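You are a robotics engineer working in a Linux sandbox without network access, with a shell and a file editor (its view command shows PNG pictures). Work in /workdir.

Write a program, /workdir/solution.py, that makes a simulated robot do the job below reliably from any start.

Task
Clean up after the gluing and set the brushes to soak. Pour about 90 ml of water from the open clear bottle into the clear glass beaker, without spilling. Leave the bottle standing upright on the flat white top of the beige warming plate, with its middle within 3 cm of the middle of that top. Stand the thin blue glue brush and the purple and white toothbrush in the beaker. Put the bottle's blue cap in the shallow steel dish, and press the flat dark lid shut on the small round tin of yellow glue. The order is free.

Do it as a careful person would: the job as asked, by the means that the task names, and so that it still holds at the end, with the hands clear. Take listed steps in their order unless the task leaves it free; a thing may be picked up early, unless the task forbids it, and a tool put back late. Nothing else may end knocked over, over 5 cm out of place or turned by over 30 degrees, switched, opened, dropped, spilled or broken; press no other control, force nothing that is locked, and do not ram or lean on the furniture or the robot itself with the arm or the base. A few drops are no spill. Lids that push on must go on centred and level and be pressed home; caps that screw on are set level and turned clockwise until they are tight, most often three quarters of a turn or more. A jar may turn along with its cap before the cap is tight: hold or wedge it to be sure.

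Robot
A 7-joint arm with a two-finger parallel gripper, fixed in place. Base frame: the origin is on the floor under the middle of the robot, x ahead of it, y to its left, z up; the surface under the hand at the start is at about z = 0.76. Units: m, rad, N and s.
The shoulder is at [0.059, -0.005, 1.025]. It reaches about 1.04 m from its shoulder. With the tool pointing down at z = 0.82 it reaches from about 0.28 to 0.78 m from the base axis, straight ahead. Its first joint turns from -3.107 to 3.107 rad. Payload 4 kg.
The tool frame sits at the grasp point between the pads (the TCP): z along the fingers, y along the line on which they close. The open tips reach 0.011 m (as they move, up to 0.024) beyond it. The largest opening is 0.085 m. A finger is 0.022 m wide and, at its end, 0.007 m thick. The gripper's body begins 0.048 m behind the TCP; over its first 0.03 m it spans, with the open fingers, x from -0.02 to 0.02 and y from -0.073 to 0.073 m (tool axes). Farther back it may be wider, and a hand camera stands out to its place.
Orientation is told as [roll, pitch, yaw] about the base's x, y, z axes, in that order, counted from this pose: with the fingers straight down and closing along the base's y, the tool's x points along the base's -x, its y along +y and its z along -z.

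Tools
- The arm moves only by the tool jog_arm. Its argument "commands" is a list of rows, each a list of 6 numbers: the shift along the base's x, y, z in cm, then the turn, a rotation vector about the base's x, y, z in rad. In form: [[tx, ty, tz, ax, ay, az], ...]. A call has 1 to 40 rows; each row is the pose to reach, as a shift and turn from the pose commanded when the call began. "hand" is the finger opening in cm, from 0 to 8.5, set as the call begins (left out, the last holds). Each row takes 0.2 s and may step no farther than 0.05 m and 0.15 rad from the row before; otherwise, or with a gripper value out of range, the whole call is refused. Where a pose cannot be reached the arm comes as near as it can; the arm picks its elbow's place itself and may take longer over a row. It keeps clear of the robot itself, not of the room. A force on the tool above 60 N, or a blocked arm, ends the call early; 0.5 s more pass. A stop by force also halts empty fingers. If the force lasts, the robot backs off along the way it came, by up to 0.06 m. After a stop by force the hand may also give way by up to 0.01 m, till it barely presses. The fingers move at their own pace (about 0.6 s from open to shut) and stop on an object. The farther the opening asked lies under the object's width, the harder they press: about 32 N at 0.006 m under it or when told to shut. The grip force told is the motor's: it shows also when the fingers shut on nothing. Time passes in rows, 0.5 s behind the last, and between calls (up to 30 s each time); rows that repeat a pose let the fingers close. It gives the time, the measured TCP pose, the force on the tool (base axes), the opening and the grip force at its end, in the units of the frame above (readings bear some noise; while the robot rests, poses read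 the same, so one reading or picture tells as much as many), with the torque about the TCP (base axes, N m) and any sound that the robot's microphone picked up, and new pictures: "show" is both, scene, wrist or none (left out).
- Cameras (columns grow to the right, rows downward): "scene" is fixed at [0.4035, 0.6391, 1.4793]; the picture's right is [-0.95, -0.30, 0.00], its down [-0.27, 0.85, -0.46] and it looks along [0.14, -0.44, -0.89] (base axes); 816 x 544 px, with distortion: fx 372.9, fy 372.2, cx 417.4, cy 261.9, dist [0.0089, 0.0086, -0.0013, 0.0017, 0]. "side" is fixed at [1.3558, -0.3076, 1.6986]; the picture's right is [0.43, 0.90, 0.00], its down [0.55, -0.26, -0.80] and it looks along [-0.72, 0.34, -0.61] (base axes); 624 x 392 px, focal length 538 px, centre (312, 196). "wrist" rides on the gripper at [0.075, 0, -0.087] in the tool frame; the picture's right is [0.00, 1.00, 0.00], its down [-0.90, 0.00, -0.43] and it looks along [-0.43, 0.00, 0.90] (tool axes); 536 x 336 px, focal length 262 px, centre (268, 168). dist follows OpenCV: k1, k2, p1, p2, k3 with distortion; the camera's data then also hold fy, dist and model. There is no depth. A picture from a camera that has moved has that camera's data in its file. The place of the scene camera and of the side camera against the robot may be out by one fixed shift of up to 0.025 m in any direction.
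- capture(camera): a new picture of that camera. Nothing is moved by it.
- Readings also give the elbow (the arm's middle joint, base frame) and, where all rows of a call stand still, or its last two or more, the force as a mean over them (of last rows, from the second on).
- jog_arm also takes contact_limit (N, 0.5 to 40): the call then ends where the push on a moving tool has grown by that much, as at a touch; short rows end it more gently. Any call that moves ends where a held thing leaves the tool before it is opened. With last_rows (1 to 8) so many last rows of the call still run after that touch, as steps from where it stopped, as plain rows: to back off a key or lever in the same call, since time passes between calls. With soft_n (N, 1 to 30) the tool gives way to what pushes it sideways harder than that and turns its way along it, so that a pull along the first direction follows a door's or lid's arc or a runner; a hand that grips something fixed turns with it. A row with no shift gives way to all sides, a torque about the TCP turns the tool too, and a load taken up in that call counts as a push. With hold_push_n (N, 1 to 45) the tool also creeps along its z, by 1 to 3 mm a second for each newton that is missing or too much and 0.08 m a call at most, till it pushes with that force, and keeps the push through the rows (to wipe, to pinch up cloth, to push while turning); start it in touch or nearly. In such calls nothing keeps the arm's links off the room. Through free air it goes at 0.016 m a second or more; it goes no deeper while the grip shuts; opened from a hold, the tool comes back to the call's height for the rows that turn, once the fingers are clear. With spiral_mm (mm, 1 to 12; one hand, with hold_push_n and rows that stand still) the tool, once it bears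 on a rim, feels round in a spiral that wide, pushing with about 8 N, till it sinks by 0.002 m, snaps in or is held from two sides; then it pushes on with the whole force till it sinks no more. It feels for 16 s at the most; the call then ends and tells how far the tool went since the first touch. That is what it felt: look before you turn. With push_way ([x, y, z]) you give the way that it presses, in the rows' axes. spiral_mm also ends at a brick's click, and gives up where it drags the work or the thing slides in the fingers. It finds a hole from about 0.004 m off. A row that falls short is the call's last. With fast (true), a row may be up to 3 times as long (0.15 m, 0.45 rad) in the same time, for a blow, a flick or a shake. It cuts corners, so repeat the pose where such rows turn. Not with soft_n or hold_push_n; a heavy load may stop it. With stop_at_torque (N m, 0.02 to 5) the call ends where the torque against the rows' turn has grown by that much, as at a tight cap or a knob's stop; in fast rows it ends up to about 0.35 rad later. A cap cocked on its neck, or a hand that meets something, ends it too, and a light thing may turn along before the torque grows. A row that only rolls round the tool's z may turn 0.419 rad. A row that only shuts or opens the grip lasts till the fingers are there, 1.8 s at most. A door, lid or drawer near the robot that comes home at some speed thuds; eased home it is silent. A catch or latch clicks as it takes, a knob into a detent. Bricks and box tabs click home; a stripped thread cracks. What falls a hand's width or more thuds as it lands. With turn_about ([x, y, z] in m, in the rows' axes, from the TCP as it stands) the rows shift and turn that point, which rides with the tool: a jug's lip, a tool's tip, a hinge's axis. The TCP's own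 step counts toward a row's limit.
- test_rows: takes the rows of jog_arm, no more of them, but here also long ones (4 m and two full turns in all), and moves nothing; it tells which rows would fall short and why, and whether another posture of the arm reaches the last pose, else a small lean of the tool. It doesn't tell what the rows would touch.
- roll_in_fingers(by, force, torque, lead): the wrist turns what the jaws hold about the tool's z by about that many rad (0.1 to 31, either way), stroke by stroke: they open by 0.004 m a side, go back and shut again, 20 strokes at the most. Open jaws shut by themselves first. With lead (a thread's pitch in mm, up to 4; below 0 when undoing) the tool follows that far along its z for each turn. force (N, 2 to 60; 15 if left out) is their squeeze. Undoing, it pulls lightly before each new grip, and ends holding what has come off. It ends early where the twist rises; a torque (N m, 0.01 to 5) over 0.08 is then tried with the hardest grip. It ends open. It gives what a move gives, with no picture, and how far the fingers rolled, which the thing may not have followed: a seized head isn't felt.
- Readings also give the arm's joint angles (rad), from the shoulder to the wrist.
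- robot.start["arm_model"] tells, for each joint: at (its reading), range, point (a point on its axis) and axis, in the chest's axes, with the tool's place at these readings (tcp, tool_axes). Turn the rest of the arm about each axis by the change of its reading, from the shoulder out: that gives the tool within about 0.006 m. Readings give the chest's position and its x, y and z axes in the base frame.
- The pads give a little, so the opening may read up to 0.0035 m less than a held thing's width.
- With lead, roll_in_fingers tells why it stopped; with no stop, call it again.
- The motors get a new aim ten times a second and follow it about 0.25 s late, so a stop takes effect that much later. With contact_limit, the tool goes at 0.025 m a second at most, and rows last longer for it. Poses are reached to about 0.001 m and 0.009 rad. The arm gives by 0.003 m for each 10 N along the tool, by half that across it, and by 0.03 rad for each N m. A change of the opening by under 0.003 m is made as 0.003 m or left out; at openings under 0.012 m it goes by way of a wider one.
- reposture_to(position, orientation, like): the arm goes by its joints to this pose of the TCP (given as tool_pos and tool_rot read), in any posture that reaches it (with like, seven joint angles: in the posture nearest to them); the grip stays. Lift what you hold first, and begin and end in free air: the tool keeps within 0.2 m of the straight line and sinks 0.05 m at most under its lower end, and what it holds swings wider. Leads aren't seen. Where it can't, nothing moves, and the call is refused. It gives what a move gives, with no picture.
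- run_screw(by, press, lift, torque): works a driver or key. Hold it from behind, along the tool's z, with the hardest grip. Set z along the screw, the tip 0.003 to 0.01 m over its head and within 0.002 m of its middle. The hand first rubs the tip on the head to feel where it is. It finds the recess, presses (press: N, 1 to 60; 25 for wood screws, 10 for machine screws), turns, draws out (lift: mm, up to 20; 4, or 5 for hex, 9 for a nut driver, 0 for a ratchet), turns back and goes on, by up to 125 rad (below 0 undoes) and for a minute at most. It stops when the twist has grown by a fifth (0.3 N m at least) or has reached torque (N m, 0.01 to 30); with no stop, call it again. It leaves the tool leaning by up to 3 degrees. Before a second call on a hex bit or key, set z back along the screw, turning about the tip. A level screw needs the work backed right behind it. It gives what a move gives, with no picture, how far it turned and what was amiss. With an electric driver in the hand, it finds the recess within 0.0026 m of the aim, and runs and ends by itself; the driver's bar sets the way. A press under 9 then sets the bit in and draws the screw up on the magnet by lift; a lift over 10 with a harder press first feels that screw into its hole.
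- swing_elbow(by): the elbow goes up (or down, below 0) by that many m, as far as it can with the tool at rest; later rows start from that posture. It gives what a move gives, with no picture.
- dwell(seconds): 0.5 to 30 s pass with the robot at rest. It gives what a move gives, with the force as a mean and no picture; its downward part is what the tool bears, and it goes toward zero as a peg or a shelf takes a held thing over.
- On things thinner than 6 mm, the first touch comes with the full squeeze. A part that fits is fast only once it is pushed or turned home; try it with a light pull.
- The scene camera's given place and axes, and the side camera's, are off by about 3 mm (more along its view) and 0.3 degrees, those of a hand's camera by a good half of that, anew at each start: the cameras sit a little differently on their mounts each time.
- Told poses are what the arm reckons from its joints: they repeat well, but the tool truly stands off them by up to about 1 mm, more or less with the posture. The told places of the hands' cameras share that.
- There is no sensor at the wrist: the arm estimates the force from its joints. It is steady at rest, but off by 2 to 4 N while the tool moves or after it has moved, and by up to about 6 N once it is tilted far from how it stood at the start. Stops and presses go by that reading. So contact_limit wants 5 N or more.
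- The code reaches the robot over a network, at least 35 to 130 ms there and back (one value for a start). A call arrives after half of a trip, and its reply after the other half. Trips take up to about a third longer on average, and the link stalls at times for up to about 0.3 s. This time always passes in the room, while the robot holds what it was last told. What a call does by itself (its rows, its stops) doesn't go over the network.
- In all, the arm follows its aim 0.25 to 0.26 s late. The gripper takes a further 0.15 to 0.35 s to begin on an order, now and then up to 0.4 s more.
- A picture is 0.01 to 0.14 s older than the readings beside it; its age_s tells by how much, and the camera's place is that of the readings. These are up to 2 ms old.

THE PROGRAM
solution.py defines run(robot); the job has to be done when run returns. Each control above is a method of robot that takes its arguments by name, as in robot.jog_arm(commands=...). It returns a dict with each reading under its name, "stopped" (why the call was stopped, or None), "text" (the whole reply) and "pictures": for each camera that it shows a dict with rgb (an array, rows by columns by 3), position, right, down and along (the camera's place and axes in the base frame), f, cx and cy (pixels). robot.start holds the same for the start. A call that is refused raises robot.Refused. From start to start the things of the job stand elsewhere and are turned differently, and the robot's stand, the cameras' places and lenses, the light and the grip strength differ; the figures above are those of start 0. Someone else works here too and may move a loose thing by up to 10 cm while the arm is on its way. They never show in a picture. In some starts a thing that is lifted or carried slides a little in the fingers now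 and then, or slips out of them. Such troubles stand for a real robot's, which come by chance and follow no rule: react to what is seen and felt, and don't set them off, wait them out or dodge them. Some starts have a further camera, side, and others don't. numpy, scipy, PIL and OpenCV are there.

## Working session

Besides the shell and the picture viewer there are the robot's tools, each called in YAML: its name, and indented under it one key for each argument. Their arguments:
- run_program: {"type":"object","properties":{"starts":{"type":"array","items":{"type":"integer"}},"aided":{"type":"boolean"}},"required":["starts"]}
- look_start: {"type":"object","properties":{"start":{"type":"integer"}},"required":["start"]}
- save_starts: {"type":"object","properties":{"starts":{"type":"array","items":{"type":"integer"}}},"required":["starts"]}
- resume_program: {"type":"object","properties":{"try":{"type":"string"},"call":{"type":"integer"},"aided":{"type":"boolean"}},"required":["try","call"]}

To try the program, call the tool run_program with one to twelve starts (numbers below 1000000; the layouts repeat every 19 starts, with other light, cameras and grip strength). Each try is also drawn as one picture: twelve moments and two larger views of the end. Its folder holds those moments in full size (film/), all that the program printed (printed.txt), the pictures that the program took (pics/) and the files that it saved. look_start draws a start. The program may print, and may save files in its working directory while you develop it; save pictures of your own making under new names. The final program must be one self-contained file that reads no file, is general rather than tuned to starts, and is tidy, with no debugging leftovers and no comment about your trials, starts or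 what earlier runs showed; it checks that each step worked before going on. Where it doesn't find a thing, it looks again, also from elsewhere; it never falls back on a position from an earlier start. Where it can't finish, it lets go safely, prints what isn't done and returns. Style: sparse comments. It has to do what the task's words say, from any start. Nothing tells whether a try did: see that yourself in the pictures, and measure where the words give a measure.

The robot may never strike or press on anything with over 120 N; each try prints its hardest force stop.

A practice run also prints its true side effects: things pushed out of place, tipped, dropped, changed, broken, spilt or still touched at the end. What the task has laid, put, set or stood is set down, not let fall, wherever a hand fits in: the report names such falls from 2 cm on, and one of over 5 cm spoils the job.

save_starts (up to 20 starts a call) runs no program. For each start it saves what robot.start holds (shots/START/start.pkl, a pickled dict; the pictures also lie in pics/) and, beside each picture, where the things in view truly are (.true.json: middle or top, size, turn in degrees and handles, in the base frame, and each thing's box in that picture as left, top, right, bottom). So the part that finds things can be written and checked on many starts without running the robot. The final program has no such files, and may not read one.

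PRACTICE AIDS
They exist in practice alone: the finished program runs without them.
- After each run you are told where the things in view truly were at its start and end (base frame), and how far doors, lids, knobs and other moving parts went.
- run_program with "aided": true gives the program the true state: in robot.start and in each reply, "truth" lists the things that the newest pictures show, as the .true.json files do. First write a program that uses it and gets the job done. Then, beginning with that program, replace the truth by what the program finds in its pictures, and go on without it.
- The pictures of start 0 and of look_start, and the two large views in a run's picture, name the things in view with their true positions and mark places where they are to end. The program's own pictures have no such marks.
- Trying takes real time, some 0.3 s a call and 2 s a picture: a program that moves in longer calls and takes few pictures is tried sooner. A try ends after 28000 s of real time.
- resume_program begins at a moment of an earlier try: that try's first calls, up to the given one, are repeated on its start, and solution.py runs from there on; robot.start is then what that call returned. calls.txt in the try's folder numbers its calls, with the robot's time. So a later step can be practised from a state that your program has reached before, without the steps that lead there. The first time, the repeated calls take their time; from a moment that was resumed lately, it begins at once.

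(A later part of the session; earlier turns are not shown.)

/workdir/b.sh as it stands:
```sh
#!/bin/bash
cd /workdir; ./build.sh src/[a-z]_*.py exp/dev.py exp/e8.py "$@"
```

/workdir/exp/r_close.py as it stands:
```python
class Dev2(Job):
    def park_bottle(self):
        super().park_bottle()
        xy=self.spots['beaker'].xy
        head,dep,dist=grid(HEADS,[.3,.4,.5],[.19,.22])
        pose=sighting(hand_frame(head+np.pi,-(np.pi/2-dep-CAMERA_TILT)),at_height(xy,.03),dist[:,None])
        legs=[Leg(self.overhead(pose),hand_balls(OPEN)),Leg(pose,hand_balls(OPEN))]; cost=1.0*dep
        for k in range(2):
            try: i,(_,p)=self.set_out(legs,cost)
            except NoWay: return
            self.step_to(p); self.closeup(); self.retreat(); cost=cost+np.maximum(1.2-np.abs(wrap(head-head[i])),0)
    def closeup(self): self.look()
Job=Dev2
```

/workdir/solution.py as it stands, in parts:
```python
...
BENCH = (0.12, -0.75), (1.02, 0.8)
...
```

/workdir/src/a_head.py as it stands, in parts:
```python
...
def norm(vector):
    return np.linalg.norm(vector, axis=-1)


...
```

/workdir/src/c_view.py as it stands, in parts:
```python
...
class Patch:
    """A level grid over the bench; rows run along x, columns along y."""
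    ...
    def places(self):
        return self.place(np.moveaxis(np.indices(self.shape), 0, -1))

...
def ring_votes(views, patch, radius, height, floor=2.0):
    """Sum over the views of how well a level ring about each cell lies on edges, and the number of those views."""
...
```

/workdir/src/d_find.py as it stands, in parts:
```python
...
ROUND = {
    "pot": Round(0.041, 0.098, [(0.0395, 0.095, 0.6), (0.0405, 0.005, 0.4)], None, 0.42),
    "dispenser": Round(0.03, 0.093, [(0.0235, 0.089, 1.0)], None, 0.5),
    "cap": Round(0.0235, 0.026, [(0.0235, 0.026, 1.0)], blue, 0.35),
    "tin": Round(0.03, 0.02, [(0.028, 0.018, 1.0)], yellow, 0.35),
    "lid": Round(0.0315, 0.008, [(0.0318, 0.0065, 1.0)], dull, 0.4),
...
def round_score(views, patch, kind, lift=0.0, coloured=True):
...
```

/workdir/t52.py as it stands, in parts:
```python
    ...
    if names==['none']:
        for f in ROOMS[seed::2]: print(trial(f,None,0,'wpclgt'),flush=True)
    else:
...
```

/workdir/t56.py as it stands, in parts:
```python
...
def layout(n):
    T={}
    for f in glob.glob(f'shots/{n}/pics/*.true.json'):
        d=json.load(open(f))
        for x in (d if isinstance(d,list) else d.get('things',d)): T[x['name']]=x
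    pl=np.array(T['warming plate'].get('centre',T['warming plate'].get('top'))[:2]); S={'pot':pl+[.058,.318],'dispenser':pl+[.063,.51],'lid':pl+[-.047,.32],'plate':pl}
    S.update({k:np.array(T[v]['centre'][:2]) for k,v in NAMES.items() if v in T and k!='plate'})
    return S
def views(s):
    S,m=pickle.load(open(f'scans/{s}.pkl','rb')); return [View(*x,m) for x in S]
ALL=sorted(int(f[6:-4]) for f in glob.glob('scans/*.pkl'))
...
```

```bash
cd /workdir && sed -i '/DBG.append/d' src/d_find.py && cat > t59.py <<'E'
"""ring features at the true place and at false peaks"""
from t56 import *
cv2.setNumThreads(1)
RINGS=dict(bottle=[(.0155,.136),(.0184,.136),(.034,.088),(.0175,.112),(.034,.003),(.0155,.112),(.035,.045),(.026,.1)],
           beaker=[(.0335,.094),(.033,.001),(.0355,.095),(.035,.048),(.0355,.0)])
out={}
for s in ALL:
    V=views(s); T=layout(s%19); P=Patch(*BENCH,.0015); pl=P.places()
    for k,rs in RINGS.items():
        if k not in T: continue
        F=np.array([t/np.maximum(c+.7,.75) for t,c in (ring_votes(V,P,*r) for r in rs)])
        free=np.ones(P.shape,bool)
        for o in list(ROUND)[:list(ROUND).index(k)]:
            if o in T: free&=norm(pl-T[o])>ROUND[o].radius+.6*ROUND[k].radius
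        near=norm(pl-T[k])<.004; far=(norm(pl-T[k])>.03)&free
        cand=np.zeros(P.shape,bool)
        for sc in [F.mean(0),round_score(V,P,ROUND[k]),*F]:
            sc=sc*far; pk=(sc==ndimage.maximum_filter(sc,7)); cand|=pk&(sc>=np.sort(sc[pk])[-40])
        out[k,s]=F[:,near].T,F[:,cand].T
pickle.dump((RINGS,out),open('rings.pkl','wb'))
E
OMP_NUM_THREADS=1 nohup python3 t59.py > o3.txt 2>&1 &
cd /workdir && ./b.sh exp/r_close.py && sed -i 's/ROOMS\[seed::2\]/ROOMS[seed::4]/' t52.py && OMP_NUM_THREADS=1 timeout 500 python3 t52.py 0 0 none
```

```text
built
114(L0) None 0 None w21 p49 c30 l25 g7 t27
118(L4) None 0 None w28 p50 c30 l21 g12 t9
122(L8) None 0 None w28 p60 c30 l27 g12 t27
126(L12) None 0 None w12 p69 c27 l20 g12 t23
130(L16) None 0 None w29 p49 c16 l21 g9 t5
138(L5) None 0 None w13 p49 c24 l4 g12 t22
50003(L14) None 0 None w33 p60 c30 l19 g7 t9
50007(L18) None 0 None w7 p52 c25 l5 g9 t27
50011(L3) None 0 None w31 p60 c25 l24 g9 t27
```

run_program:
  starts: [60001,60009,61000,61001,61002,61003,61004,61005,61006,61007,61008,61009]
  aided: true

```text
start 60001: the program ran to its end; ended at 647 s after 336 calls; force stops 0; side effects: none; picture: runs/020_start60001/film.png
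truly, at the start (base frame, m): rinse bottle middle [0.295, -0.006, 0.828], turned 54.0 degrees; lab beaker middle [0.291, 0.249, 0.807], turned 52.0 degrees; warming plate top [0.547, -0.13, 0.834], turned -90.0 degrees; glue brush middle [0.735, 0.204, 0.766], turned -135.0 degrees; toothbrush middle [0.34, 0.44, 0.765], turned 0.0 degrees; cap middle [0.48, 0.42, 0.773], turned -90.0 degrees; screw dish middle [0.435, 0.3, 0.774], turned -90.0 degrees; tin of ultraviolet glue middle [0.699, 0.434, 0.77], turned -140.0 degrees; tool pot middle [0.605, 0.188, 0.809], turned -90.0 degrees; cell charger key middle [0.598, 0.103, 0.786], slid to -0.0 (shut 0.0, open 0.002); cell charger middle [0.547, 0.07, 0.774], turned 90.0 degrees; glue tin lid middle [0.5, 0.19, 0.764], turned -90.0 degrees; cell charger plug middle [0.268, 0.1, 0.865], turned 90.0 degrees; alcohol dish middle [0.61, 0.38, 0.844], slid to -0.0 (shut 0.0, open 0.007); cell charger cord middle [0.353, 0.082, 0.775]; warming plate middle [0.547, -0.13, 0.797], turned 90.0 degrees
truly, at the end (base frame, m): rinse bottle middle [0.55, -0.129, 0.902], turned -105.0 degrees; lab beaker middle [0.291, 0.249, 0.807], turned 52.0 degrees; warming plate top [0.547, -0.13, 0.834], turned -90.0 degrees; glue brush middle [0.284, 0.251, 0.825], turned -39.0 degrees; toothbrush middle [0.286, 0.273, 0.848], turned -49.0 degrees; cap middle [0.435, 0.299, 0.785], turned 44.0 degrees; screw dish middle [0.435, 0.3, 0.774], turned -90.0 degrees; tin of ultraviolet glue middle [0.704, 0.433, 0.77], turned -140.0 degrees; cell charger plug middle [0.268, 0.1, 0.865], turned 90.0 degrees; cell charger cord middle [0.353, 0.082, 0.775]; black wiping cloth middle [0.395, 0.552, 0.772], its own corners [[0.333,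 0.58, 0.764], [0.344, 0.529, 0.782], [0.438, 0.519, 0.791], [0.46, 0.543, 0.76]], 36% lying open; warming plate plug middle [0.268, -0.1, 0.865], turned 90.0 degrees; alcohol dish middle [0.61, 0.38, 0.844], slid to -0.0 (shut 0.0, open 0.007)
truly, parts that move: cell charger key slides from 0 (shut) to 2 (open) mm: -0 at the start, -0 to -0 on the way, -0 at the end; alcohol dish slides from 0 (shut) to 7 (open) mm: -0 at the start, -0 to -0 on the way, -0 at the end; warming plate dial turns from -90 (shut) to 90 (open) degrees: -90 at the start, -90 to -90 on the way, -90 at the end; ultraviolet box lid turns from 0 (shut) to 100 (open) degrees: -0 at the start, -0 to -0 on the way, -0 at the end; screen cleaner spray trigger turns from 0 (shut) to 20 (open) degrees: -0 at the start, -0 to -0 on the way, -0 at the end; warming plate key slides from 0 (shut) to 2 (open) mm: -0 at the start, -0 to -0 on the way, -0 at the end; ultraviolet lamp box key slides from 0 (shut) to 2 (open) mm: -0 at the start, -0 to -0 on the way, -0 at the end
The job is done.

start 60009: the program ran to its end; ended at 526 s after 287 calls; force stops 0; side effects: none; picture: runs/020_start60009/film.png
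truly, at the start (base frame, m): rinse bottle middle [0.303, -0.398, 0.828], turned -129.0 degrees; lab beaker middle [0.271, -0.188, 0.807], turned -107.0 degrees; warming plate top [0.547, -0.53, 0.834], turned -90.0 degrees; glue brush middle [0.589, -0.134, 0.766], turned -17.0 degrees; toothbrush middle [0.34, 0.04, 0.765], turned 0.0 degrees; cap middle [0.48, 0.02, 0.773], turned -90.0 degrees; screw dish middle [0.435, -0.1, 0.774], turned -90.0 degrees; tin of ultraviolet glue middle [0.771, 0.025, 0.77], turned -119.0 degrees; alcohol dish middle [0.61, -0.02, 0.844], slid to -0.0 (shut 0.0, open 0.007); black wiping cloth middle [0.395, 0.152, 0.772], its own corners [[0.333, 0.18, 0.764], [0.344, 0.129, 0.782], [0.438, 0.119, 0.791], [0.46, 0.143, 0.76]], 36% lying open; alcohol dispenser middle [0.61, -0.02, 0.797], turned -90.0 degrees; blue back cover middle [0.585, 0.201, 0.761], turned 178.0 degrees; glue tin lid middle [0.5, -0.21, 0.764], turned -90.0 degrees; tool pot middle [0.605, -0.212, 0.809], turned -90.0 degrees
truly, at the end (base frame, m): rinse bottle middle [0.548, -0.527, 0.902], turned 1.0 degrees; lab beaker middle [0.271, -0.188, 0.807], turned -107.0 degrees; warming plate top [0.547, -0.53, 0.834], turned -90.0 degrees; glue brush middle [0.264, -0.192, 0.825], turned 40.0 degrees; toothbrush middle [0.26, -0.213, 0.848], turned 40.0 degrees; cap middle [0.434, -0.099, 0.782], turned -105.0 degrees; screw dish middle [0.435, -0.1, 0.774], turned -90.0 degrees; tin of ultraviolet glue middle [0.772, 0.02, 0.77], turned -121.0 degrees; cell charger plug middle [0.268, -0.3, 0.865], turned 90.0 degrees; cell charger cord middle [0.353, -0.318, 0.775]; black wiping cloth middle [0.395, 0.152, 0.772], its own corners [[0.333, 0.18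, 0.764], [0.344, 0.129, 0.782], [0.438, 0.119, 0.791], [0.46, 0.143, 0.76]], 36% lying open; warming plate plug middle [0.268, -0.5, 0.865], turned 90.0 degrees; alcohol dish middle [0.61, -0.02, 0.844], slid to -0.0 (shut 0.0, open 0.007)
truly, parts that move: alcohol dish slides from 0 (shut) to 7 (open) mm: -0 at the start, -0 to -0 on the way, -0 at the end; cell charger key slides from 0 (shut) to 2 (open) mm: -0 at the start, -0 to -0 on the way, -0 at the end; flex cable end turns from -100 (shut) to 100 (open) degrees: -0 at the start, -0 to -0 on the way, -0 at the end; warming plate key slides from 0 (shut) to 2 (open) mm: -0 at the start, -0 to -0 on the way, -0 at the end; warming plate dial turns from -90 (shut) to 90 (open) degrees: -90 at the start, -90 to -90 on the way, -90 at the end; screen cleaner spray trigger turns from 0 (shut) to 20 (open) degrees: -0 at the start, -0 to -0 on the way, -0 at the end; ultraviolet box lid turns from 0 (shut) to 100 (open) degrees: -0 at the start, -0 to -0 on the way, -0 at the end
The job is done.

start 61000: the program ran to its end; ended at 482 s after 260 calls; force stops 0; side effects: none; picture: runs/020_start61000/film.png
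truly, at the start (base frame, m): rinse bottle middle [0.306, 0.19, 0.828], turned 71.0 degrees; lab beaker middle [0.269, 0.357, 0.807], turned -60.0 degrees; warming plate top [0.547, -0.13, 0.834], turned -90.0 degrees; glue brush middle [0.584, 0.278, 0.766], turned 0.0 degrees; toothbrush middle [0.34, 0.44, 0.765], turned 0.0 degrees; cap middle [0.48, 0.42, 0.773], turned -90.0 degrees; screw dish middle [0.394, 0.312, 0.774], turned -105.0 degrees; tin of ultraviolet glue middle [0.76, 0.137, 0.77], turned -55.0 degrees; warming plate plug middle [0.268, -0.1, 0.865], turned 90.0 degrees; cell charger plug middle [0.268, 0.1, 0.865], turned 90.0 degrees; warming plate cord middle [0.358, -0.119, 0.774]; warming plate middle [0.547, -0.13, 0.797], turned 90.0 degrees; ultraviolet lamp box plug middle [0.268, -0.37, 0.865], turned 90.0 degrees; cell charger cord middle [0.353, 0.082, 0.775]; warming plate dial middle [0.62, -0.108, 0.791], turned to -90.0 degrees (shut -90.0, open 90.0)
truly, at the end (base frame, m): rinse bottle middle [0.546, -0.132, 0.902], turned 162.0 degrees; lab beaker middle [0.269, 0.357, 0.807], turned -60.0 degrees; warming plate top [0.547, -0.13, 0.834], turned -90.0 degrees; glue brush middle [0.265, 0.362, 0.824], turned -17.0 degrees; toothbrush middle [0.245, 0.352, 0.848], turned -15.0 degrees; cap middle [0.395, 0.312, 0.782], turned -105.0 degrees; screw dish middle [0.394, 0.312, 0.774], turned -105.0 degrees; tin of ultraviolet glue middle [0.763, 0.141, 0.77], turned -55.0 degrees; cell charger plug middle [0.268, 0.1, 0.865], turned 90.0 degrees; cell charger cord middle [0.353, 0.082, 0.775]; black wiping cloth middle [0.395, 0.552, 0.772], its own corners [[0.333, 0.58, 0.764], [0.344, 0.529, 0.782], [0.438, 0.519,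 0.791], [0.46, 0.543, 0.76]], 36% lying open
truly, parts that move: warming plate dial turns from -90 (shut) to 90 (open) degrees: -90 at the start, -90 to -90 on the way, -90 at the end; alcohol dish slides from 0 (shut) to 7 (open) mm: -0 at the start, -0 to -0 on the way, -0 at the end; cell charger key slides from 0 (shut) to 2 (open) mm: -0 at the start, -0 to -0 on the way, -0 at the end; ultraviolet box lid turns from 0 (shut) to 100 (open) degrees: -0 at the start, -0 to -0 on the way, -0 at the end; screen cleaner spray trigger turns from 0 (shut) to 20 (open) degrees: -0 at the start, -0 to -0 on the way, -0 at the end; warming plate key slides from 0 (shut) to 2 (open) mm: -0 at the start, -0 to -0 on the way, -0 at the end; ultraviolet lamp box key slides from 0 (shut) to 2 (open) mm: -0 at the start, -0 to -0 on the way, -0 at the end
The job is done.

start 61001: the program ran to its end; ended at 561 s after 286 calls; force stops 0; side effects: none; picture: runs/020_start61001/film.png
truly, at the start (base frame, m): rinse bottle middle [0.345, 0.227, 0.828], turned -66.0 degrees; lab beaker middle [0.235, 0.367, 0.807], turned 164.0 degrees; warming plate top [0.497, -0.08, 0.834], turned -90.0 degrees; glue brush middle [0.631, 0.4, 0.766], turned -103.0 degrees; toothbrush middle [0.287, 0.499, 0.765], turned -177.0 degrees; cap middle [0.43, 0.47, 0.773], turned -90.0 degrees; screw dish middle [0.365, 0.381, 0.774], turned -94.0 degrees; tin of ultraviolet glue middle [0.725, 0.298, 0.77], turned 72.0 degrees; cell charger plug middle [0.218, 0.15, 0.865], turned 90.0 degrees; cell charger cord middle [0.303, 0.132, 0.775]; warming plate plug middle [0.218, -0.05, 0.865], turned 90.0 degrees; glue tin lid middle [0.45, 0.24, 0.764], turned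 -90.0 degrees; cell charger middle [0.497, 0.12, 0.774], turned 90.0 degrees; tool pot middle [0.555, 0.238, 0.809], turned -90.0 degrees; cell charger key middle [0.548, 0.153, 0.786], slid to -0.0 (shut 0.0, open 0.002); warming plate cord middle [0.308, -0.069, 0.774]
truly, at the end (base frame, m): rinse bottle middle [0.499, -0.079, 0.902], turned -155.0 degrees; lab beaker middle [0.235, 0.367, 0.807], turned 164.0 degrees; warming plate top [0.497, -0.08, 0.834], turned -90.0 degrees; glue brush middle [0.227, 0.372, 0.825], turned -17.0 degrees; toothbrush middle [0.208, 0.364, 0.848], turned -17.0 degrees; cap middle [0.365, 0.382, 0.782], turned -104.0 degrees; screw dish middle [0.365, 0.381, 0.774], turned -94.0 degrees; tin of ultraviolet glue middle [0.725, 0.294, 0.77], turned 72.0 degrees; cell charger plug middle [0.218, 0.15, 0.865], turned 90.0 degrees; cell charger cord middle [0.303, 0.132, 0.775]; warming plate plug middle [0.218, -0.05, 0.865], turned 90.0 degrees; black wiping cloth middle [0.345, 0.602, 0.772], its own corners [[0.283, 0.63, 0.764], [0.294, 0.579, 0.782], [0.388, 0.569, 0.791], [0.41, 0.593, 0.76]], 36% lying open
truly, parts that move: cell charger key slides from 0 (shut) to 2 (open) mm: -0 at the start, -0 to -0 on the way, -0 at the end; alcohol dish slides from 0 (shut) to 7 (open) mm: -0 at the start, -0 to -0 on the way, -0 at the end; warming plate key slides from 0 (shut) to 2 (open) mm: -0 at the start, -0 to -0 on the way, -0 at the end; warming plate dial turns from -90 (shut) to 90 (open) degrees: -90 at the start, -90 to -90 on the way, -90 at the end; ultraviolet box lid turns from 0 (shut) to 100 (open) degrees: -0 at the start, -0 to -0 on the way, -0 at the end; screen cleaner spray trigger turns from 0 (shut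) to 20 (open) degrees: -0 at the start, -0 to -0 on the way, -0 at the end; ultraviolet lamp box key slides from 0 (shut) to 2 (open) mm: -0 at the start, -0 to -0 on the way, -0 at the end
The job is done.

start 61002: the program ran to its end; ended at 563 s after 308 calls; force stops 0; side effects: none; picture: runs/020_start61002/film.png
truly, at the start (base frame, m): rinse bottle middle [0.225, 0.214, 0.828], turned -115.0 degrees; lab beaker middle [0.254, 0.345, 0.807], turned 69.0 degrees; warming plate top [0.497, -0.13, 0.834], turned -90.0 degrees; glue brush middle [0.546, 0.294, 0.766], turned -13.0 degrees; toothbrush middle [0.29, 0.44, 0.765], turned 0.0 degrees; cap middle [0.43, 0.42, 0.773], turned -90.0 degrees; screw dish middle [0.385, 0.3, 0.774], turned -90.0 degrees; tin of ultraviolet glue middle [0.659, 0.194, 0.77], turned 85.0 degrees; cell charger plug middle [0.218, 0.1, 0.865], turned 90.0 degrees; warming plate plug middle [0.218, -0.1, 0.865], turned 90.0 degrees; cell charger cord middle [0.303, 0.082, 0.775]; cell charger middle [0.497, 0.07, 0.774], turned 90.0 degrees; cell charger key middle [0.548, 0.103, 0.786], slid to -0.0 (shut 0.0, open 0.002); warming plate middle [0.497, -0.13, 0.797], turned 90.0 degrees; glue tin lid middle [0.45, 0.19, 0.764], turned -90.0 degrees; warming plate cord middle [0.308, -0.119, 0.774]
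truly, at the end (base frame, m): rinse bottle middle [0.497, -0.132, 0.902], turned -15.0 degrees; lab beaker middle [0.254, 0.345, 0.807], turned 69.0 degrees; warming plate top [0.497, -0.13, 0.834], turned -90.0 degrees; glue brush middle [0.249, 0.352, 0.824], turned -15.0 degrees; toothbrush middle [0.276, 0.333, 0.847], turned 166.0 degrees; cap middle [0.385, 0.3, 0.782], turned -104.0 degrees; screw dish middle [0.385, 0.3, 0.774], turned -90.0 degrees; tin of ultraviolet glue middle [0.659, 0.194, 0.77], turned 85.0 degrees; cell charger plug middle [0.218, 0.1, 0.865], turned 90.0 degrees; black wiping cloth middle [0.345, 0.552, 0.772], its own corners [[0.283, 0.58, 0.764], [0.294, 0.529, 0.782], [0.388, 0.519, 0.791], [0.41, 0.543, 0.76]], 36% lying open; cell charger cord middle [0.303, 0.082, 0.775]; alcohol dish middle [0.56, 0.38, 0.844], slid to -0.0 (shut 0.0, open 0.007)
truly, parts that move: cell charger key slides from 0 (shut) to 2 (open) mm: -0 at the start, -0 to -0 on the way, -0 at the end; alcohol dish slides from 0 (shut) to 7 (open) mm: -0 at the start, -0 to -0 on the way, -0 at the end; warming plate key slides from 0 (shut) to 2 (open) mm: -0 at the start, -0 to -0 on the way, -0 at the end; warming plate dial turns from -90 (shut) to 90 (open) degrees: -90 at the start, -90 to -90 on the way, -90 at the end; ultraviolet box lid turns from 0 (shut) to 100 (open) degrees: -0 at the start, -0 to -0 on the way, -0 at the end; ultraviolet lamp box key slides from 0 (shut) to 2 (open) mm: -0 at the start, -0 to -0 on the way, -0 at the end; screen cleaner spray trigger turns from 0 (shut) to 20 (open) degrees: -0 at the start, -0 to -0 on the way, -0 at the end
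Not done: shut the tin

start 61003: the program ran to its end; ended at 545 s after 282 calls; force stops 0; side effects: none; picture: runs/020_start61003/film.png
truly, at the start (base frame, m): rinse bottle middle [0.294, 0.208, 0.828], turned 48.0 degrees; lab beaker middle [0.293, 0.346, 0.807], turned -147.0 degrees; warming plate top [0.547, -0.13, 0.834], turned -90.0 degrees; glue brush middle [0.679, 0.373, 0.766], turned -89.0 degrees; toothbrush middle [0.351, 0.471, 0.765], turned -9.0 degrees; cap middle [0.48, 0.42, 0.773], turned -90.0 degrees; screw dish middle [0.439, 0.318, 0.774], turned -82.0 degrees; tin of ultraviolet glue middle [0.801, 0.138, 0.77], turned 84.0 degrees; cell charger plug middle [0.268, 0.1, 0.865], turned 90.0 degrees; glue tin lid middle [0.5, 0.19, 0.764], turned -90.0 degrees; cell charger cord middle [0.353, 0.082, 0.775]; tool pot middle [0.605, 0.188, 0.809], turned -90.0 degrees; cell charger middle [0.547, 0.07, 0.774], turned 90.0 degrees; cell charger key middle [0.598, 0.103, 0.786], slid to -0.0 (shut 0.0, open 0.002); alcohol dish middle [0.61, 0.38, 0.844], slid to -0.0 (shut 0.0, open 0.007); warming plate plug middle [0.268, -0.1, 0.865], turned 90.0 degrees
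truly, at the end (base frame, m): rinse bottle middle [0.546, -0.131, 0.902], turned 138.0 degrees; lab beaker middle [0.294, 0.346, 0.807], turned -148.0 degrees; warming plate top [0.547, -0.13, 0.834], turned -90.0 degrees; glue brush middle [0.297, 0.341, 0.824], turned 154.0 degrees; toothbrush middle [0.272, 0.36, 0.848], turned -14.0 degrees; cap middle [0.439, 0.319, 0.782], turned 165.0 degrees; screw dish middle [0.439, 0.318, 0.774], turned -82.0 degrees; tin of ultraviolet glue middle [0.802, 0.134, 0.77], turned 85.0 degrees; cell charger plug middle [0.268, 0.1, 0.865], turned 90.0 degrees; black wiping cloth middle [0.395, 0.552, 0.772], its own corners [[0.333, 0.58, 0.764], [0.344, 0.529, 0.782], [0.438, 0.519, 0.791], [0.46, 0.543, 0.76]], 36% lying open; cell charger cord middle [0.353, 0.082, 0.775]
truly, parts that move: cell charger key slides from 0 (shut) to 2 (open) mm: -0 at the start, -0 to -0 on the way, -0 at the end; alcohol dish slides from 0 (shut) to 7 (open) mm: -0 at the start, -0 to -0 on the way, -0 at the end; ultraviolet box lid turns from 0 (shut) to 100 (open) degrees: -0 at the start, -0 to -0 on the way, -0 at the end; warming plate dial turns from -90 (shut) to 90 (open) degrees: -90 at the start, -90 to -90 on the way, -90 at the end; screen cleaner spray trigger turns from 0 (shut) to 20 (open) degrees: -0 at the start, -0 to -0 on the way, -0 at the end; warming plate key slides from 0 (shut) to 2 (open) mm: -0 at the start, -0 to -0 on the way, -0 at the end; ultraviolet lamp box key slides from 0 (shut) to 2 (open) mm: -0 at the start, -0 to -0 on the way, -0 at the end
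The job is done.

start 61004: the program ran to its end; ended at 538 s after 288 calls; force stops 0; side effects: none; picture: runs/020_start61004/film.png
truly, at the start (base frame, m): rinse bottle middle [0.345, -0.004, 0.828], turned -102.0 degrees; lab beaker middle [0.273, 0.325, 0.807], turned 81.0 degrees; warming plate top [0.547, -0.33, 0.834], turned -90.0 degrees; glue brush middle [0.53, 0.121, 0.766], turned -84.0 degrees; toothbrush middle [0.34, 0.24, 0.765], turned 0.0 degrees; cap middle [0.48, 0.22, 0.773], turned -90.0 degrees; screw dish middle [0.348, 0.146, 0.774], turned 92.0 degrees; tin of ultraviolet glue middle [0.796, 0.219, 0.77], turned 61.0 degrees; alcohol dish middle [0.61, 0.18, 0.844], slid to -0.0 (shut 0.0, open 0.007); cell charger plug middle [0.268, -0.1, 0.865], turned 90.0 degrees; tool pot middle [0.605, -0.012, 0.809], turned -90.0 degrees; glue tin lid middle [0.5, -0.01, 0.764], turned -90.0 degrees; alcohol dispenser middle [0.61, 0.18, 0.797], turned -90.0 degrees; cell charger key middle [0.598, -0.097, 0.786], slid to -0.0 (shut 0.0, open 0.002); cell charger cord middle [0.353, -0.118, 0.775]; cell charger middle [0.547, -0.13, 0.774], turned 90.0 degrees
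truly, at the end (base frame, m): rinse bottle middle [0.547, -0.331, 0.902], turned -91.0 degrees; lab beaker middle [0.273, 0.325, 0.807], turned 81.0 degrees; warming plate top [0.547, -0.33, 0.834], turned -90.0 degrees; glue brush middle [0.274, 0.319, 0.824], turned 118.0 degrees; toothbrush middle [0.257, 0.345, 0.847], turned -30.0 degrees; cap middle [0.348, 0.146, 0.782], turned -75.0 degrees; screw dish middle [0.348, 0.146, 0.774], turned 92.0 degrees; tin of ultraviolet glue middle [0.797, 0.215, 0.77], turned 61.0 degrees; black wiping cloth middle [0.395, 0.352, 0.772], its own corners [[0.333, 0.38, 0.764], [0.344, 0.329, 0.782], [0.438, 0.319, 0.791], [0.46, 0.343, 0.76]], 36% lying open; teal screwdriver middle [0.399, 0.555, 0.768], turned 13.0 degrees
truly, parts that move: alcohol dish slides from 0 (shut) to 7 (open) mm: -0 at the start, -0 to -0 on the way, -0 at the end; cell charger key slides from 0 (shut) to 2 (open) mm: -0 at the start, -0 to -0 on the way, -0 at the end; warming plate dial turns from -90 (shut) to 90 (open) degrees: -90 at the start, -90 to -90 on the way, -90 at the end; ultraviolet box lid turns from 0 (shut) to 100 (open) degrees: -0 at the start, -0 to -0 on the way, -0 at the end; flex cable end turns from -100 (shut) to 100 (open) degrees: -0 at the start, -0 to -0 on the way, -0 at the end; screen cleaner spray trigger turns from 0 (shut) to 20 (open) degrees: -0 at the start, -0 to -0 on the way, -0 at the end; warming plate key slides from 0 (shut) to 2 (open) mm: -0 at the start, -0 to -0 on the way, -0 at the end; ultraviolet lamp box key slides from 0 (shut) to 2 (open) mm: -0 at the start, -0 to -0 on the way, -0 at the end
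The job is done.

start 61005: the program ran to its end; ended at 549 s after 284 calls; force stops 0; side effects: none; picture: runs/020_start61005/film.png
truly, at the start (base frame, m): rinse bottle middle [0.333, 0.265, 0.828], turned 54.0 degrees; lab beaker middle [0.249, 0.466, 0.807], turned 63.0 degrees; warming plate top [0.497, -0.03, 0.834], turned -90.0 degrees; glue brush middle [0.498, 0.446, 0.766], turned -98.0 degrees; toothbrush middle [0.29, 0.54, 0.765], turned 0.0 degrees; cap middle [0.43, 0.52, 0.773], turned -90.0 degrees; screw dish middle [0.397, 0.411, 0.774], turned -4.0 degrees; tin of ultraviolet glue middle [0.747, 0.441, 0.77], turned -9.0 degrees; cell charger plug middle [0.218, 0.2, 0.865], turned 90.0 degrees; cell charger cord middle [0.303, 0.182, 0.775]
truly, at the end (base frame, m): rinse bottle middle [0.497, -0.03, 0.902], turned -9.0 degrees; lab beaker middle [0.249, 0.466, 0.807], turned 63.0 degrees; warming plate top [0.497, -0.03, 0.834], turned -90.0 degrees; glue brush middle [0.244, 0.474, 0.825], turned -12.0 degrees; toothbrush middle [0.274, 0.466, 0.846], turned -171.0 degrees; cap middle [0.397, 0.411, 0.782], turned 159.0 degrees; screw dish middle [0.397, 0.411, 0.774], turned -4.0 degrees; tin of ultraviolet glue middle [0.752, 0.443, 0.77], turned -8.0 degrees; cell charger plug middle [0.218, 0.2, 0.865], turned 90.0 degrees; cell charger cord middle [0.303, 0.182, 0.775]; black wiping cloth middle [0.345, 0.653, 0.772], its own corners [[0.283, 0.68, 0.764], [0.294, 0.629, 0.782], [0.388, 0.619, 0.791], [0.41, 0.643, 0.76]], 36% lying open; alcohol dish middle [0.56, 0.48, 0.844], slid to -0.0 (shut 0.0, open 0.007)
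truly, parts that move: cell charger key slides from 0 (shut) to 2 (open) mm: -0 at the start, -0 to -0 on the way, -0 at the end; alcohol dish slides from 0 (shut) to 7 (open) mm: -0 at the start, -0 to -0 on the way, -0 at the end; warming plate dial turns from -90 (shut) to 90 (open) degrees: -90 at the start, -90 to -90 on the way, -90 at the end; ultraviolet box lid turns from 0 (shut) to 100 (open) degrees: -0 at the start, -0 to -0 on the way, -0 at the end; screen cleaner spray trigger turns from 0 (shut) to 20 (open) degrees: -0 at the start, -0 to -0 on the way, -0 at the end; warming plate key slides from 0 (shut) to 2 (open) mm: -0 at the start, -0 to -0 on the way, -0 at the end; ultraviolet lamp box key slides from 0 (shut) to 2 (open) mm: -0 at the start, -0 to -0 on the way, -0 at the end
The job is done.

start 61006: the program ran to its end; ended at 516 s after 284 calls; force stops 0; side effects: none; picture: runs/020_start61006/film.png
truly, at the start (base frame, m): rinse bottle middle [0.267, 0.22, 0.828], turned -4.0 degrees; lab beaker middle [0.223, 0.407, 0.807], turned -60.0 degrees; warming plate top [0.497, -0.08, 0.834], turned -90.0 degrees; glue brush middle [0.716, 0.301, 0.766], turned 149.0 degrees; toothbrush middle [0.29, 0.49, 0.765], turned 0.0 degrees; cap middle [0.43, 0.47, 0.773], turned -90.0 degrees; screw dish middle [0.417, 0.373, 0.774], turned -97.0 degrees; tin of ultraviolet glue middle [0.769, 0.401, 0.77], turned -52.0 degrees; cell charger plug middle [0.218, 0.15, 0.865], turned 90.0 degrees; warming plate plug middle [0.218, -0.05, 0.865], turned 90.0 degrees; cell charger cord middle [0.303, 0.132, 0.775]; cell charger middle [0.497, 0.12, 0.774], turned 90.0 degrees; cell charger key middle [0.548,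 0.153, 0.786], slid to -0.0 (shut 0.0, open 0.002); glue tin lid middle [0.45, 0.24, 0.764], turned -90.0 degrees; tool pot middle [0.555, 0.238, 0.809], turned -90.0 degrees; warming plate cord middle [0.308, -0.069, 0.774]
truly, at the end (base frame, m): rinse bottle middle [0.496, -0.078, 0.902], turned -130.0 degrees; lab beaker middle [0.223, 0.407, 0.807], turned -60.0 degrees; warming plate top [0.497, -0.08, 0.834], turned -90.0 degrees; glue brush middle [0.218, 0.41, 0.825], turned -4.0 degrees; toothbrush middle [0.201, 0.398, 0.847], turned -4.0 degrees; cap middle [0.417, 0.374, 0.782], turned 150.0 degrees; screw dish middle [0.417, 0.373, 0.774], turned -97.0 degrees; tin of ultraviolet glue middle [0.774, 0.402, 0.77], turned -53.0 degrees; cell charger plug middle [0.218, 0.15, 0.865], turned 90.0 degrees; black wiping cloth middle [0.345, 0.602, 0.772], its own corners [[0.283, 0.63, 0.764], [0.294, 0.579, 0.782], [0.388, 0.569, 0.791], [0.41, 0.593, 0.76]], 36% lying open; cell charger cord middle [0.303, 0.132, 0.775]
truly, parts that move: cell charger key slides from 0 (shut) to 2 (open) mm: -0 at the start, -0 to -0 on the way, -0 at the end; alcohol dish slides from 0 (shut) to 7 (open) mm: -0 at the start, -0 to -0 on the way, -0 at the end; warming plate dial turns from -90 (shut) to 90 (open) degrees: -90 at the start, -90 to -90 on the way, -90 at the end; ultraviolet box lid turns from 0 (shut) to 100 (open) degrees: -0 at the start, -0 to -0 on the way, -0 at the end; screen cleaner spray trigger turns from 0 (shut) to 20 (open) degrees: -0 at the start, -0 to -0 on the way, -0 at the end; warming plate key slides from 0 (shut) to 2 (open) mm: -0 at the start, -0 to -0 on the way, -0 at the end; ultraviolet lamp box key slides from 0 (shut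) to 2 (open) mm: -0 at the start, -0 to -0 on the way, -0 at the end
The job is done.

start 61007: the program ran to its end; ended at 643 s after 320 calls; force stops 0; side effects: none; picture: runs/020_start61007/film.png
truly, at the start (base frame, m): rinse bottle middle [0.438, 0.184, 0.828], turned 114.0 degrees; lab beaker middle [0.318, 0.5, 0.807], turned -176.0 degrees; warming plate top [0.597, -0.13, 0.834], turned -90.0 degrees; glue brush middle [0.58, 0.321, 0.766], turned -84.0 degrees; toothbrush middle [0.39, 0.44, 0.765], turned 0.0 degrees; cap middle [0.53, 0.42, 0.773], turned -90.0 degrees; screw dish middle [0.486, 0.314, 0.774], turned 96.0 degrees; tin of ultraviolet glue middle [0.756, 0.129, 0.77], turned 133.0 degrees; cell charger plug middle [0.318, 0.1, 0.865], turned 90.0 degrees
truly, at the end (base frame, m): rinse bottle middle [0.597, -0.13, 0.902], turned 48.0 degrees; lab beaker middle [0.318, 0.5, 0.807], turned -176.0 degrees; warming plate top [0.597, -0.13, 0.834], turned -90.0 degrees; glue brush middle [0.322, 0.495, 0.824], turned 164.0 degrees; toothbrush middle [0.297, 0.516, 0.847], turned -19.0 degrees; cap middle [0.486, 0.315, 0.782], turned -30.0 degrees; screw dish middle [0.486, 0.314, 0.774], turned 96.0 degrees; tin of ultraviolet glue middle [0.757, 0.134, 0.77], turned 133.0 degrees; black wiping cloth middle [0.445, 0.553, 0.772], its own corners [[0.383, 0.58, 0.764], [0.394, 0.529, 0.782], [0.488, 0.519, 0.791], [0.51, 0.543, 0.76]], 36% lying open; teal screwdriver middle [0.449, 0.755, 0.768], turned 13.0 degrees
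truly, parts that move: cell charger key slides from 0 (shut) to 2 (open) mm: -0 at the start, -0 to -0 on the way, -0 at the end; warming plate dial turns from -90 (shut) to 90 (open) degrees: -90 at the start, -90 to -90 on the way, -90 at the end; ultraviolet box lid turns from 0 (shut) to 100 (open) degrees: -0 at the start, -0 to -0 on the way, -0 at the end; alcohol dish slides from 0 (shut) to 7 (open) mm: -0 at the start, -0 to -0 on the way, -0 at the end; warming plate key slides from 0 (shut) to 2 (open) mm: -0 at the start, -0 to -0 on the way, -0 at the end; screen cleaner spray trigger turns from 0 (shut) to 20 (open) degrees: -0 at the start, -0 to -0 on the way, -0 at the end; ultraviolet lamp box key slides from 0 (shut) to 2 (open) mm: -0 at the start, -0 to -0 on the way, -0 at the end
The job is done.

start 61008: the program ran to its end; ended at 544 s after 286 calls; force stops 0; side effects: none; picture: runs/020_start61008/film.png
truly, at the start (base frame, m): rinse bottle middle [0.295, -0.006, 0.828], turned 54.0 degrees; lab beaker middle [0.291, 0.249, 0.807], turned 52.0 degrees; warming plate top [0.547, -0.13, 0.834], turned -90.0 degrees; glue brush middle [0.735, 0.204, 0.766], turned -135.0 degrees; toothbrush middle [0.34, 0.44, 0.765], turned 0.0 degrees; cap middle [0.48, 0.42, 0.773], turned -90.0 degrees; screw dish middle [0.435, 0.3, 0.774], turned -90.0 degrees; tin of ultraviolet glue middle [0.699, 0.434, 0.77], turned -140.0 degrees; cell charger plug middle [0.268, 0.1, 0.865], turned 90.0 degrees; alcohol dish middle [0.61, 0.38, 0.844], slid to -0.0 (shut 0.0, open 0.007); glue tin lid middle [0.5, 0.19, 0.764], turned -90.0 degrees; cell charger cord middle [0.353, 0.082, 0.775]; tool pot middle [0.605, 0.188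, 0.809], turned -90.0 degrees; alcohol dispenser middle [0.61, 0.38, 0.797], turned -90.0 degrees
truly, at the end (base frame, m): rinse bottle middle [0.545, -0.128, 0.902], turned -96.0 degrees; lab beaker middle [0.291, 0.249, 0.807], turned 52.0 degrees; warming plate top [0.547, -0.13, 0.834], turned -90.0 degrees; glue brush middle [0.285, 0.253, 0.824], turned -43.0 degrees; toothbrush middle [0.316, 0.245, 0.847], turned 149.0 degrees; cap middle [0.434, 0.3, 0.782], turned -105.0 degrees; screw dish middle [0.435, 0.3, 0.774], turned -90.0 degrees; tin of ultraviolet glue middle [0.699, 0.432, 0.77], turned -140.0 degrees; cell charger plug middle [0.268, 0.1, 0.865], turned 90.0 degrees; cell charger cord middle [0.353, 0.082, 0.775]; black wiping cloth middle [0.395, 0.552, 0.772], its own corners [[0.333, 0.58, 0.764], [0.344, 0.529, 0.782], [0.438, 0.519, 0.791], [0.46, 0.543, 0.76]], 36% lying open; warming plate plug middle [0.268, -0.1, 0.865], turned 90.0 degrees; alcohol dish middle [0.61, 0.38, 0.844], slid to -0.0 (shut 0.0, open 0.007)
truly, parts that move: alcohol dish slides from 0 (shut) to 7 (open) mm: -0 at the start, -0 to -0 on the way, -0 at the end; cell charger key slides from 0 (shut) to 2 (open) mm: -0 at the start, -0 to -0 on the way, -0 at the end; warming plate dial turns from -90 (shut) to 90 (open) degrees: -90 at the start, -90 to -90 on the way, -90 at the end; ultraviolet box lid turns from 0 (shut) to 100 (open) degrees: -0 at the start, -0 to -0 on the way, -0 at the end; screen cleaner spray trigger turns from 0 (shut) to 20 (open) degrees: -0 at the start, -0 to -0 on the way, -0 at the end; warming plate key slides from 0 (shut) to 2 (open) mm: -0 at the start, -0 to -0 on the way, -0 at the end; ultraviolet lamp box key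 slides from 0 (shut) to 2 (open) mm: -0 at the start, -0 to -0 on the way, -0 at the end
The job is done.

start 61009: the program ran to its end; ended at 530 s after 305 calls; force stops 0; side effects: none; picture: runs/020_start61009/film.png
truly, at the start (base frame, m): rinse bottle middle [0.366, 0.1, 0.828], turned -100.0 degrees; lab beaker middle [0.312, 0.324, 0.807], turned 52.0 degrees; warming plate top [0.547, -0.03, 0.834], turned -90.0 degrees; glue brush middle [0.318, 0.451, 0.766], turned 47.0 degrees; toothbrush middle [0.334, 0.576, 0.765], turned -9.0 degrees; cap middle [0.48, 0.52, 0.773], turned -90.0 degrees; screw dish middle [0.435, 0.4, 0.774], turned -90.0 degrees; tin of ultraviolet glue middle [0.768, 0.264, 0.77], turned -113.0 degrees; warming plate plug middle [0.268, 0.0, 0.865], turned 90.0 degrees; cell charger plug middle [0.268, 0.2, 0.865], turned 90.0 degrees; warming plate middle [0.547, -0.03, 0.797], turned 90.0 degrees; cell charger middle [0.547, 0.17, 0.774], turned 90.0 degrees; cell charger cord middle [0.353, 0.182, 0.775]; warming plate cord middle [0.358, -0.019, 0.774]; cell charger key middle [0.598, 0.203, 0.786], slid to -0.0 (shut 0.0, open 0.002); warming plate dial middle [0.62, -0.008, 0.791], turned to -90.0 degrees (shut -90.0, open 90.0)
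truly, at the end (base frame, m): rinse bottle middle [0.547, -0.029, 0.902], turned -176.0 degrees; lab beaker middle [0.312, 0.324, 0.807], turned 52.0 degrees; warming plate top [0.547, -0.03, 0.834], turned -90.0 degrees; glue brush middle [0.31, 0.333, 0.825], turned -36.0 degrees; toothbrush middle [0.289, 0.332, 0.847], turned -35.0 degrees; cap middle [0.435, 0.4, 0.782], turned -105.0 degrees; screw dish middle [0.435, 0.4, 0.774], turned -90.0 degrees; tin of ultraviolet glue middle [0.771, 0.268, 0.77], turned -114.0 degrees; cell charger plug middle [0.268, 0.2, 0.865], turned 90.0 degrees; cell charger cord middle [0.353, 0.182, 0.775]; warming plate plug middle [0.268, 0.0, 0.865], turned 90.0 degrees
truly, parts that move: cell charger key slides from 0 (shut) to 2 (open) mm: -0 at the start, -0 to -0 on the way, -0 at the end; warming plate dial turns from -90 (shut) to 90 (open) degrees: -90 at the start, -90 to -90 on the way, -90 at the end; ultraviolet box lid turns from 0 (shut) to 100 (open) degrees: -0 at the start, -0 to -0 on the way, -0 at the end; screen cleaner spray trigger turns from 0 (shut) to 20 (open) degrees: -0 at the start, -0 to -0 on the way, -0 at the end; alcohol dish slides from 0 (shut) to 7 (open) mm: -0 at the start, -0 to -0 on the way, -0 at the end; warming plate key slides from 0 (shut) to 2 (open) mm: -0 at the start, -0 to -0 on the way, -0 at the end; ultraviolet lamp box key slides from 0 (shut) to 2 (open) mm: -0 at the start, -0 to -0 on the way, -0 at the end
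The job is done.
```

```bash
cd /workdir; python3 sm.py 020 | cut -c1-260; grep -n "shut the tin" -A40 runs/020_start61002/log.txt | grep -v "^--" | cut -c1-200 | head -60
```

```text
60001 L18 G 75.0 87.5 | stir 2.7 [19.5] | F 0.95 | lid 1 snap  | grip 41.5 ['[-0.8  2.7 -3.3]']
       jog 95.3 at [0.3103, -0.0062, 0.8784] load z 0.8099 0.0588 0.1 stopped in row 7: the held thing left the tool; the commande 
     pour the water: the arm was stopped on its way
       jog 328.7 at [0.48, 0.4194, 1.0251] load z 0.9932 0.0279 2.5 stopped in row 6: the held thing left the tool; the commande : thud
     put the cap in the dish: the arm was stopped on its way
       detect 71 cap 2 False False moved False err False
       detect 77 cap 6 True [0.4754 0.4721] moved 53 err [ 0.4 -0.9]
60009 L7 G 50.0 82.0 93.5 | stir 2.9 [36.7] | F 0.93 | lid 1 snap  | grip 20.8 ['[-0.4 -0.2  0.1]']
61000 L10 G 66.5 89.5 | stir 3.3 [30.9] | F 0.96 | lid 1 snap  | grip 27.8 ['[-0.  -1.8  3.4]']
61001 L11 G 70.0 90.0 | stir 1.9 [9.2] | F 0.94 | lid 1 snap  | grip 21.8 ['[0.4 2.6 0. ]']
61002 L12 G 64.0 87.5 | stir 2.5 [14.6] | F 0.96 | lid 0   | grip 30.8 ['[ 0.3  2.4 -0.7]']
       refit 55 True [-4.4  0.2  0.5] [-0.     0.091  0.   ]
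       refit 56 True [-5.7 -0.   1.5] [0.    0.016 0.   ]
       reposture stopped 332.0 [0.5411, 0.1736, 1.0696] 0.0348 the held thing left the tool; the commanded pose is now the  : thud
     shut the tin: the arm was stopped on its way
       detect 67 lid 2 False False moved False err False
       detect 73 lid 6 True [0.5497 0.1809] moved 11 err [-4.3 -4.1]
     shut the tin: the arm finds no free way
     shut the tin: the arm finds no free way
     shut the tin: the arm finds no free way
     shut the tin: the arm finds no free way
     shut the tin: the arm finds no free way
     Not done: shut the tin
61003 L13 G 60.0 90.0 | stir 2.3 [14.0] | F 0.9 | lid 1 snap  | grip 41.1 ['[ 0.4 -0.1  1.8]']
61004 L14 G 74.0 94.0 | stir 2.1 [6.5] | F 0.91 | lid 1 snap  | grip 35.4 ['[ 0.7  0.8 -1.3]']
       refit 56 True [-12.8  -1.3  -4.4] [-0.     0.123 -0.   ]
       refused [0.25 0.23 1.07] [ 0.43  0.04  0.    1.84 -0.42  1.44  2.02] t: 375.4 | force: [-0.7, 1.4, 1.6] | wrist_torque: [0.03, -0.19, -0.05] | finge
       refused [0.28 0.23 1.07] [ 0.44  0.17  0.    1.69 -0.36  1.55  2.23] t: 375.4 | force: [-0.7, 1.4, 1.6] | wrist_torque: [0.03, -0.19, -0.05] | finge
61005 L15 G 67.5 92.5 | stir 2.2 [16.5] | F 0.91 | lid 1 snap  | grip 36.5 ['[-1.2  2.3 -0.2]']
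       refused [0.31 0.38 1.07] [ 0.53  0.62 -0.54  1.09 -0.07  1.74  2.12] t: 483.9 | force: [0.0, 2.4, -1.0] | wrist_torque: [-0.26, -0.35, -0.28] | fing
       refused [0.28 0.37 1.07] [ 0.39  0.51 -0.64  1.3  -0.12  1.56  1.9 ] t: 483.9 | force: [0.0, 2.4, -1.0] | wrist_torque: [-0.26, -0.35, -0.28] | fing
61006 L16 G 96.5 | stir 5.5 [52.6] | F 0.96 | lid 1 snap  | grip 32.5 ['[-0.1 -0.6  2.1]']
       refused [0.26 0.31 1.07] [ 0.15  0.41 -0.81  1.5  -0.12  1.52  1.95] t: 459.5 | force: [-0.9, -0.7, 0.8] | wrist_torque: [-0.07, -0.07, 0.04] | fing
       refused [0.28 0.32 1.07] [ 0.34  0.5  -0.66  1.33 -0.07  1.66  2.17] t: 459.5 | force: [-0.9, -0.7, 0.8] | wrist_torque: [-0.07, -0.07, 0.04] | fing
       refused [0.28 0.32 1.07] [ 0.34  0.5  -0.66  1.33 -0.07  1.66  2.17] t: 459.5 | force: [-0.9, -0.7, 0.8] | wrist_torque: [-0.07, -0.07, 0.04] | fing
61007 L17 G 60.5 92.0 | stir 1.8 [20.2] | F 0.97 | lid 1 snap  | grip 27.1 ['[-0.6 -1.9  0.7]']
       jog 103.7 at [0.442, 0.1687, 0.9811] load z 0.9125 0.0 22.0 stopped in row 5: the held thing left the tool; the commande 
     pour the water: the arm was stopped on its way
61008 L18 G 78.5 95.5 | stir 2.8 [35.4] | F 0.9 | lid 1 snap  | grip 24.3 ['[ 1.8 -0.6 -3.5]']
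61009 L0 G 0.0 67.0 89.0 | stir 3.8 [5.6, 49.9] | F 0.98 | lid 1 snap  | grip 21.9 ['[-0.5  1.2  0.5]']
85:shut the tin tin_shut 302.2
86-  -> False
87:shut the tin shut_tin 302.2
88-  plan 310.8 192 q [ 0.7  0.3  0.   1.5  0.3  1.3 -1.5] [np.float64(0.559), np.float64(0.078)] 0.2
89-  detect 65 lid 1 True [0.4499 0.19  ] moved 0 err [-0.1  0. ]
90-  got lid 320.8 0.0633 30.9
91-  reposture stopped 332.0 [0.5411, 0.1736, 1.0696] 0.0348 the held thing left the tool; the commanded pose is now the  : thud
92:shut the tin: the arm was stopped on its way
93-  -> False
94:shut the tin tin_shut 334.8
95-  plan 338.1 5 q [ 0.2  0.4 -0.   1.3 -0.   1.1  0.1] [np.float64(0.88), np.float64(0.1)] 0.1
96-  detect 67 lid 2 False False moved False err False
97-  -> False
98:shut the tin shut_tin 339.8
99-  detect 73 lid 6 True [0.5497 0.1809] moved 11 err [-4.3 -4.1]
100:shut the tin: the arm finds no free way
101-  -> False
102:shut the tin tin_shut 356.2
103-  -> False
104:shut the tin shut_tin 356.2
105-  plan 364.1 44 q [-0.7  0.4 -0.9  1.8 -0.5  0.7  1.3] [np.float64(0.449), np.float64(0.049)] 0.1
106-  detect 74 lid 1 True [0.5535 0.1831] moved 4 err [ 0.5 -1.9]
107:shut the tin: the arm finds no free way
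108-  -> False
109:shut the tin tin_shut 368.8
110-  -> False
111-stand the glue brush in the beaker soaking 368.8
112-  -> False
113-stand the glue brush in the beaker soak 368.8
114-  plan 379.4 18 q [ 0.8  0.4 -0.   1.4  0.4  1.2 -1.2] [np.float64(0.699), np.float64(0.069)] 0.3
115-  detect 75 glue brush 1 True [0.5454 0.2932] moved 0 err [-0.6 -0.8]
116-  got glue brush 390.8 0.012 30.4
117-  plan 398.5 70 q [ 1.1  0.5 -0.6  1.3  0.7  1.6 -2. ] [np.float64(0.43), np.float64(0.051)] 0.2
118-  held 76 glue brush true-exp (tool mm) [ 0.9 -0.7  0.5] 0.012 30.3
119-  detect 76 beaker 1 True [0.2541 0.3468] moved 2 err [0.1 1.8]
120-  jog 410.4 to [0.2601 0.3451 0.8886] at [0.2602, 0.3449, 0.8886] load z 0.9012 F [0.5, 2.0, 0.7] 0.012 30.8  
121-  -> True
122-stand the glue brush in the beaker soaking 420.5
123-  plan 427.7 16 q [ 0.8  0.1 -0.1  1.7 -0.   1.2  0.2] [np.float64(0.818), np.float64(0.044)] 0.1
124-  detect 78 beaker 2 True [0.2551 0.3461] moved 1 err [1.1 1.1]
125-   find_standing 78 0.96
126-  -> True
127-stand the toothbrush in the beaker soaking 429.4
128-  -> False
129-stand the toothbrush in the beaker soak 429.4
130-  plan 438.8 8 q [ 1.1  0.5 -0.8  1.5  0.9  1.6 -2. ] [np.float64(0.416), np.float64(0.036)] 0.5
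131-  detect 79 toothbrush 1 True [0.296  0.4394] moved 3 err [ 6.  -0.6]
132-  got toothbrush 450.4 0.0136 30.5
133-  plan 468.1 71 q [-0.1  0.4 -0.9  1.5 -0.1  1.6  2.1] [np.float64(0.47), np.float64(0.049)] 0.3
134-  held 80 toothbrush true-exp (tool mm) [-5.6  0.4 -0.4] 0.0136 30.5
135-  detect 80 beaker 1 True [0.2557 0.3479] moved 2 err [1.7 2.9]
136-  jog 479.9 to [0.2758 0.327  0.936 ] at [0.2756, 0.3266, 0.9355] load z 0.9355 F [-0.8, 1.1, -0.4] 0.0136 30.7  
137-  -> True
138-stand the toothbrush in the beaker soaking 489.1
139-  plan 495.5 16 q [ 0.8  0.1 -0.1  1.7 -0.   1.2  0.2] [np.float64(0.823), np.float64(0.044)] 0.1
140-  detect 82 beaker 2 True [0.2554 0.3483] moved 0 err [1.4 3.3]
141-   find_standing 82 0.99
142-  -> True
143-pour the water enough_poured 497.2
144-  -> True
```

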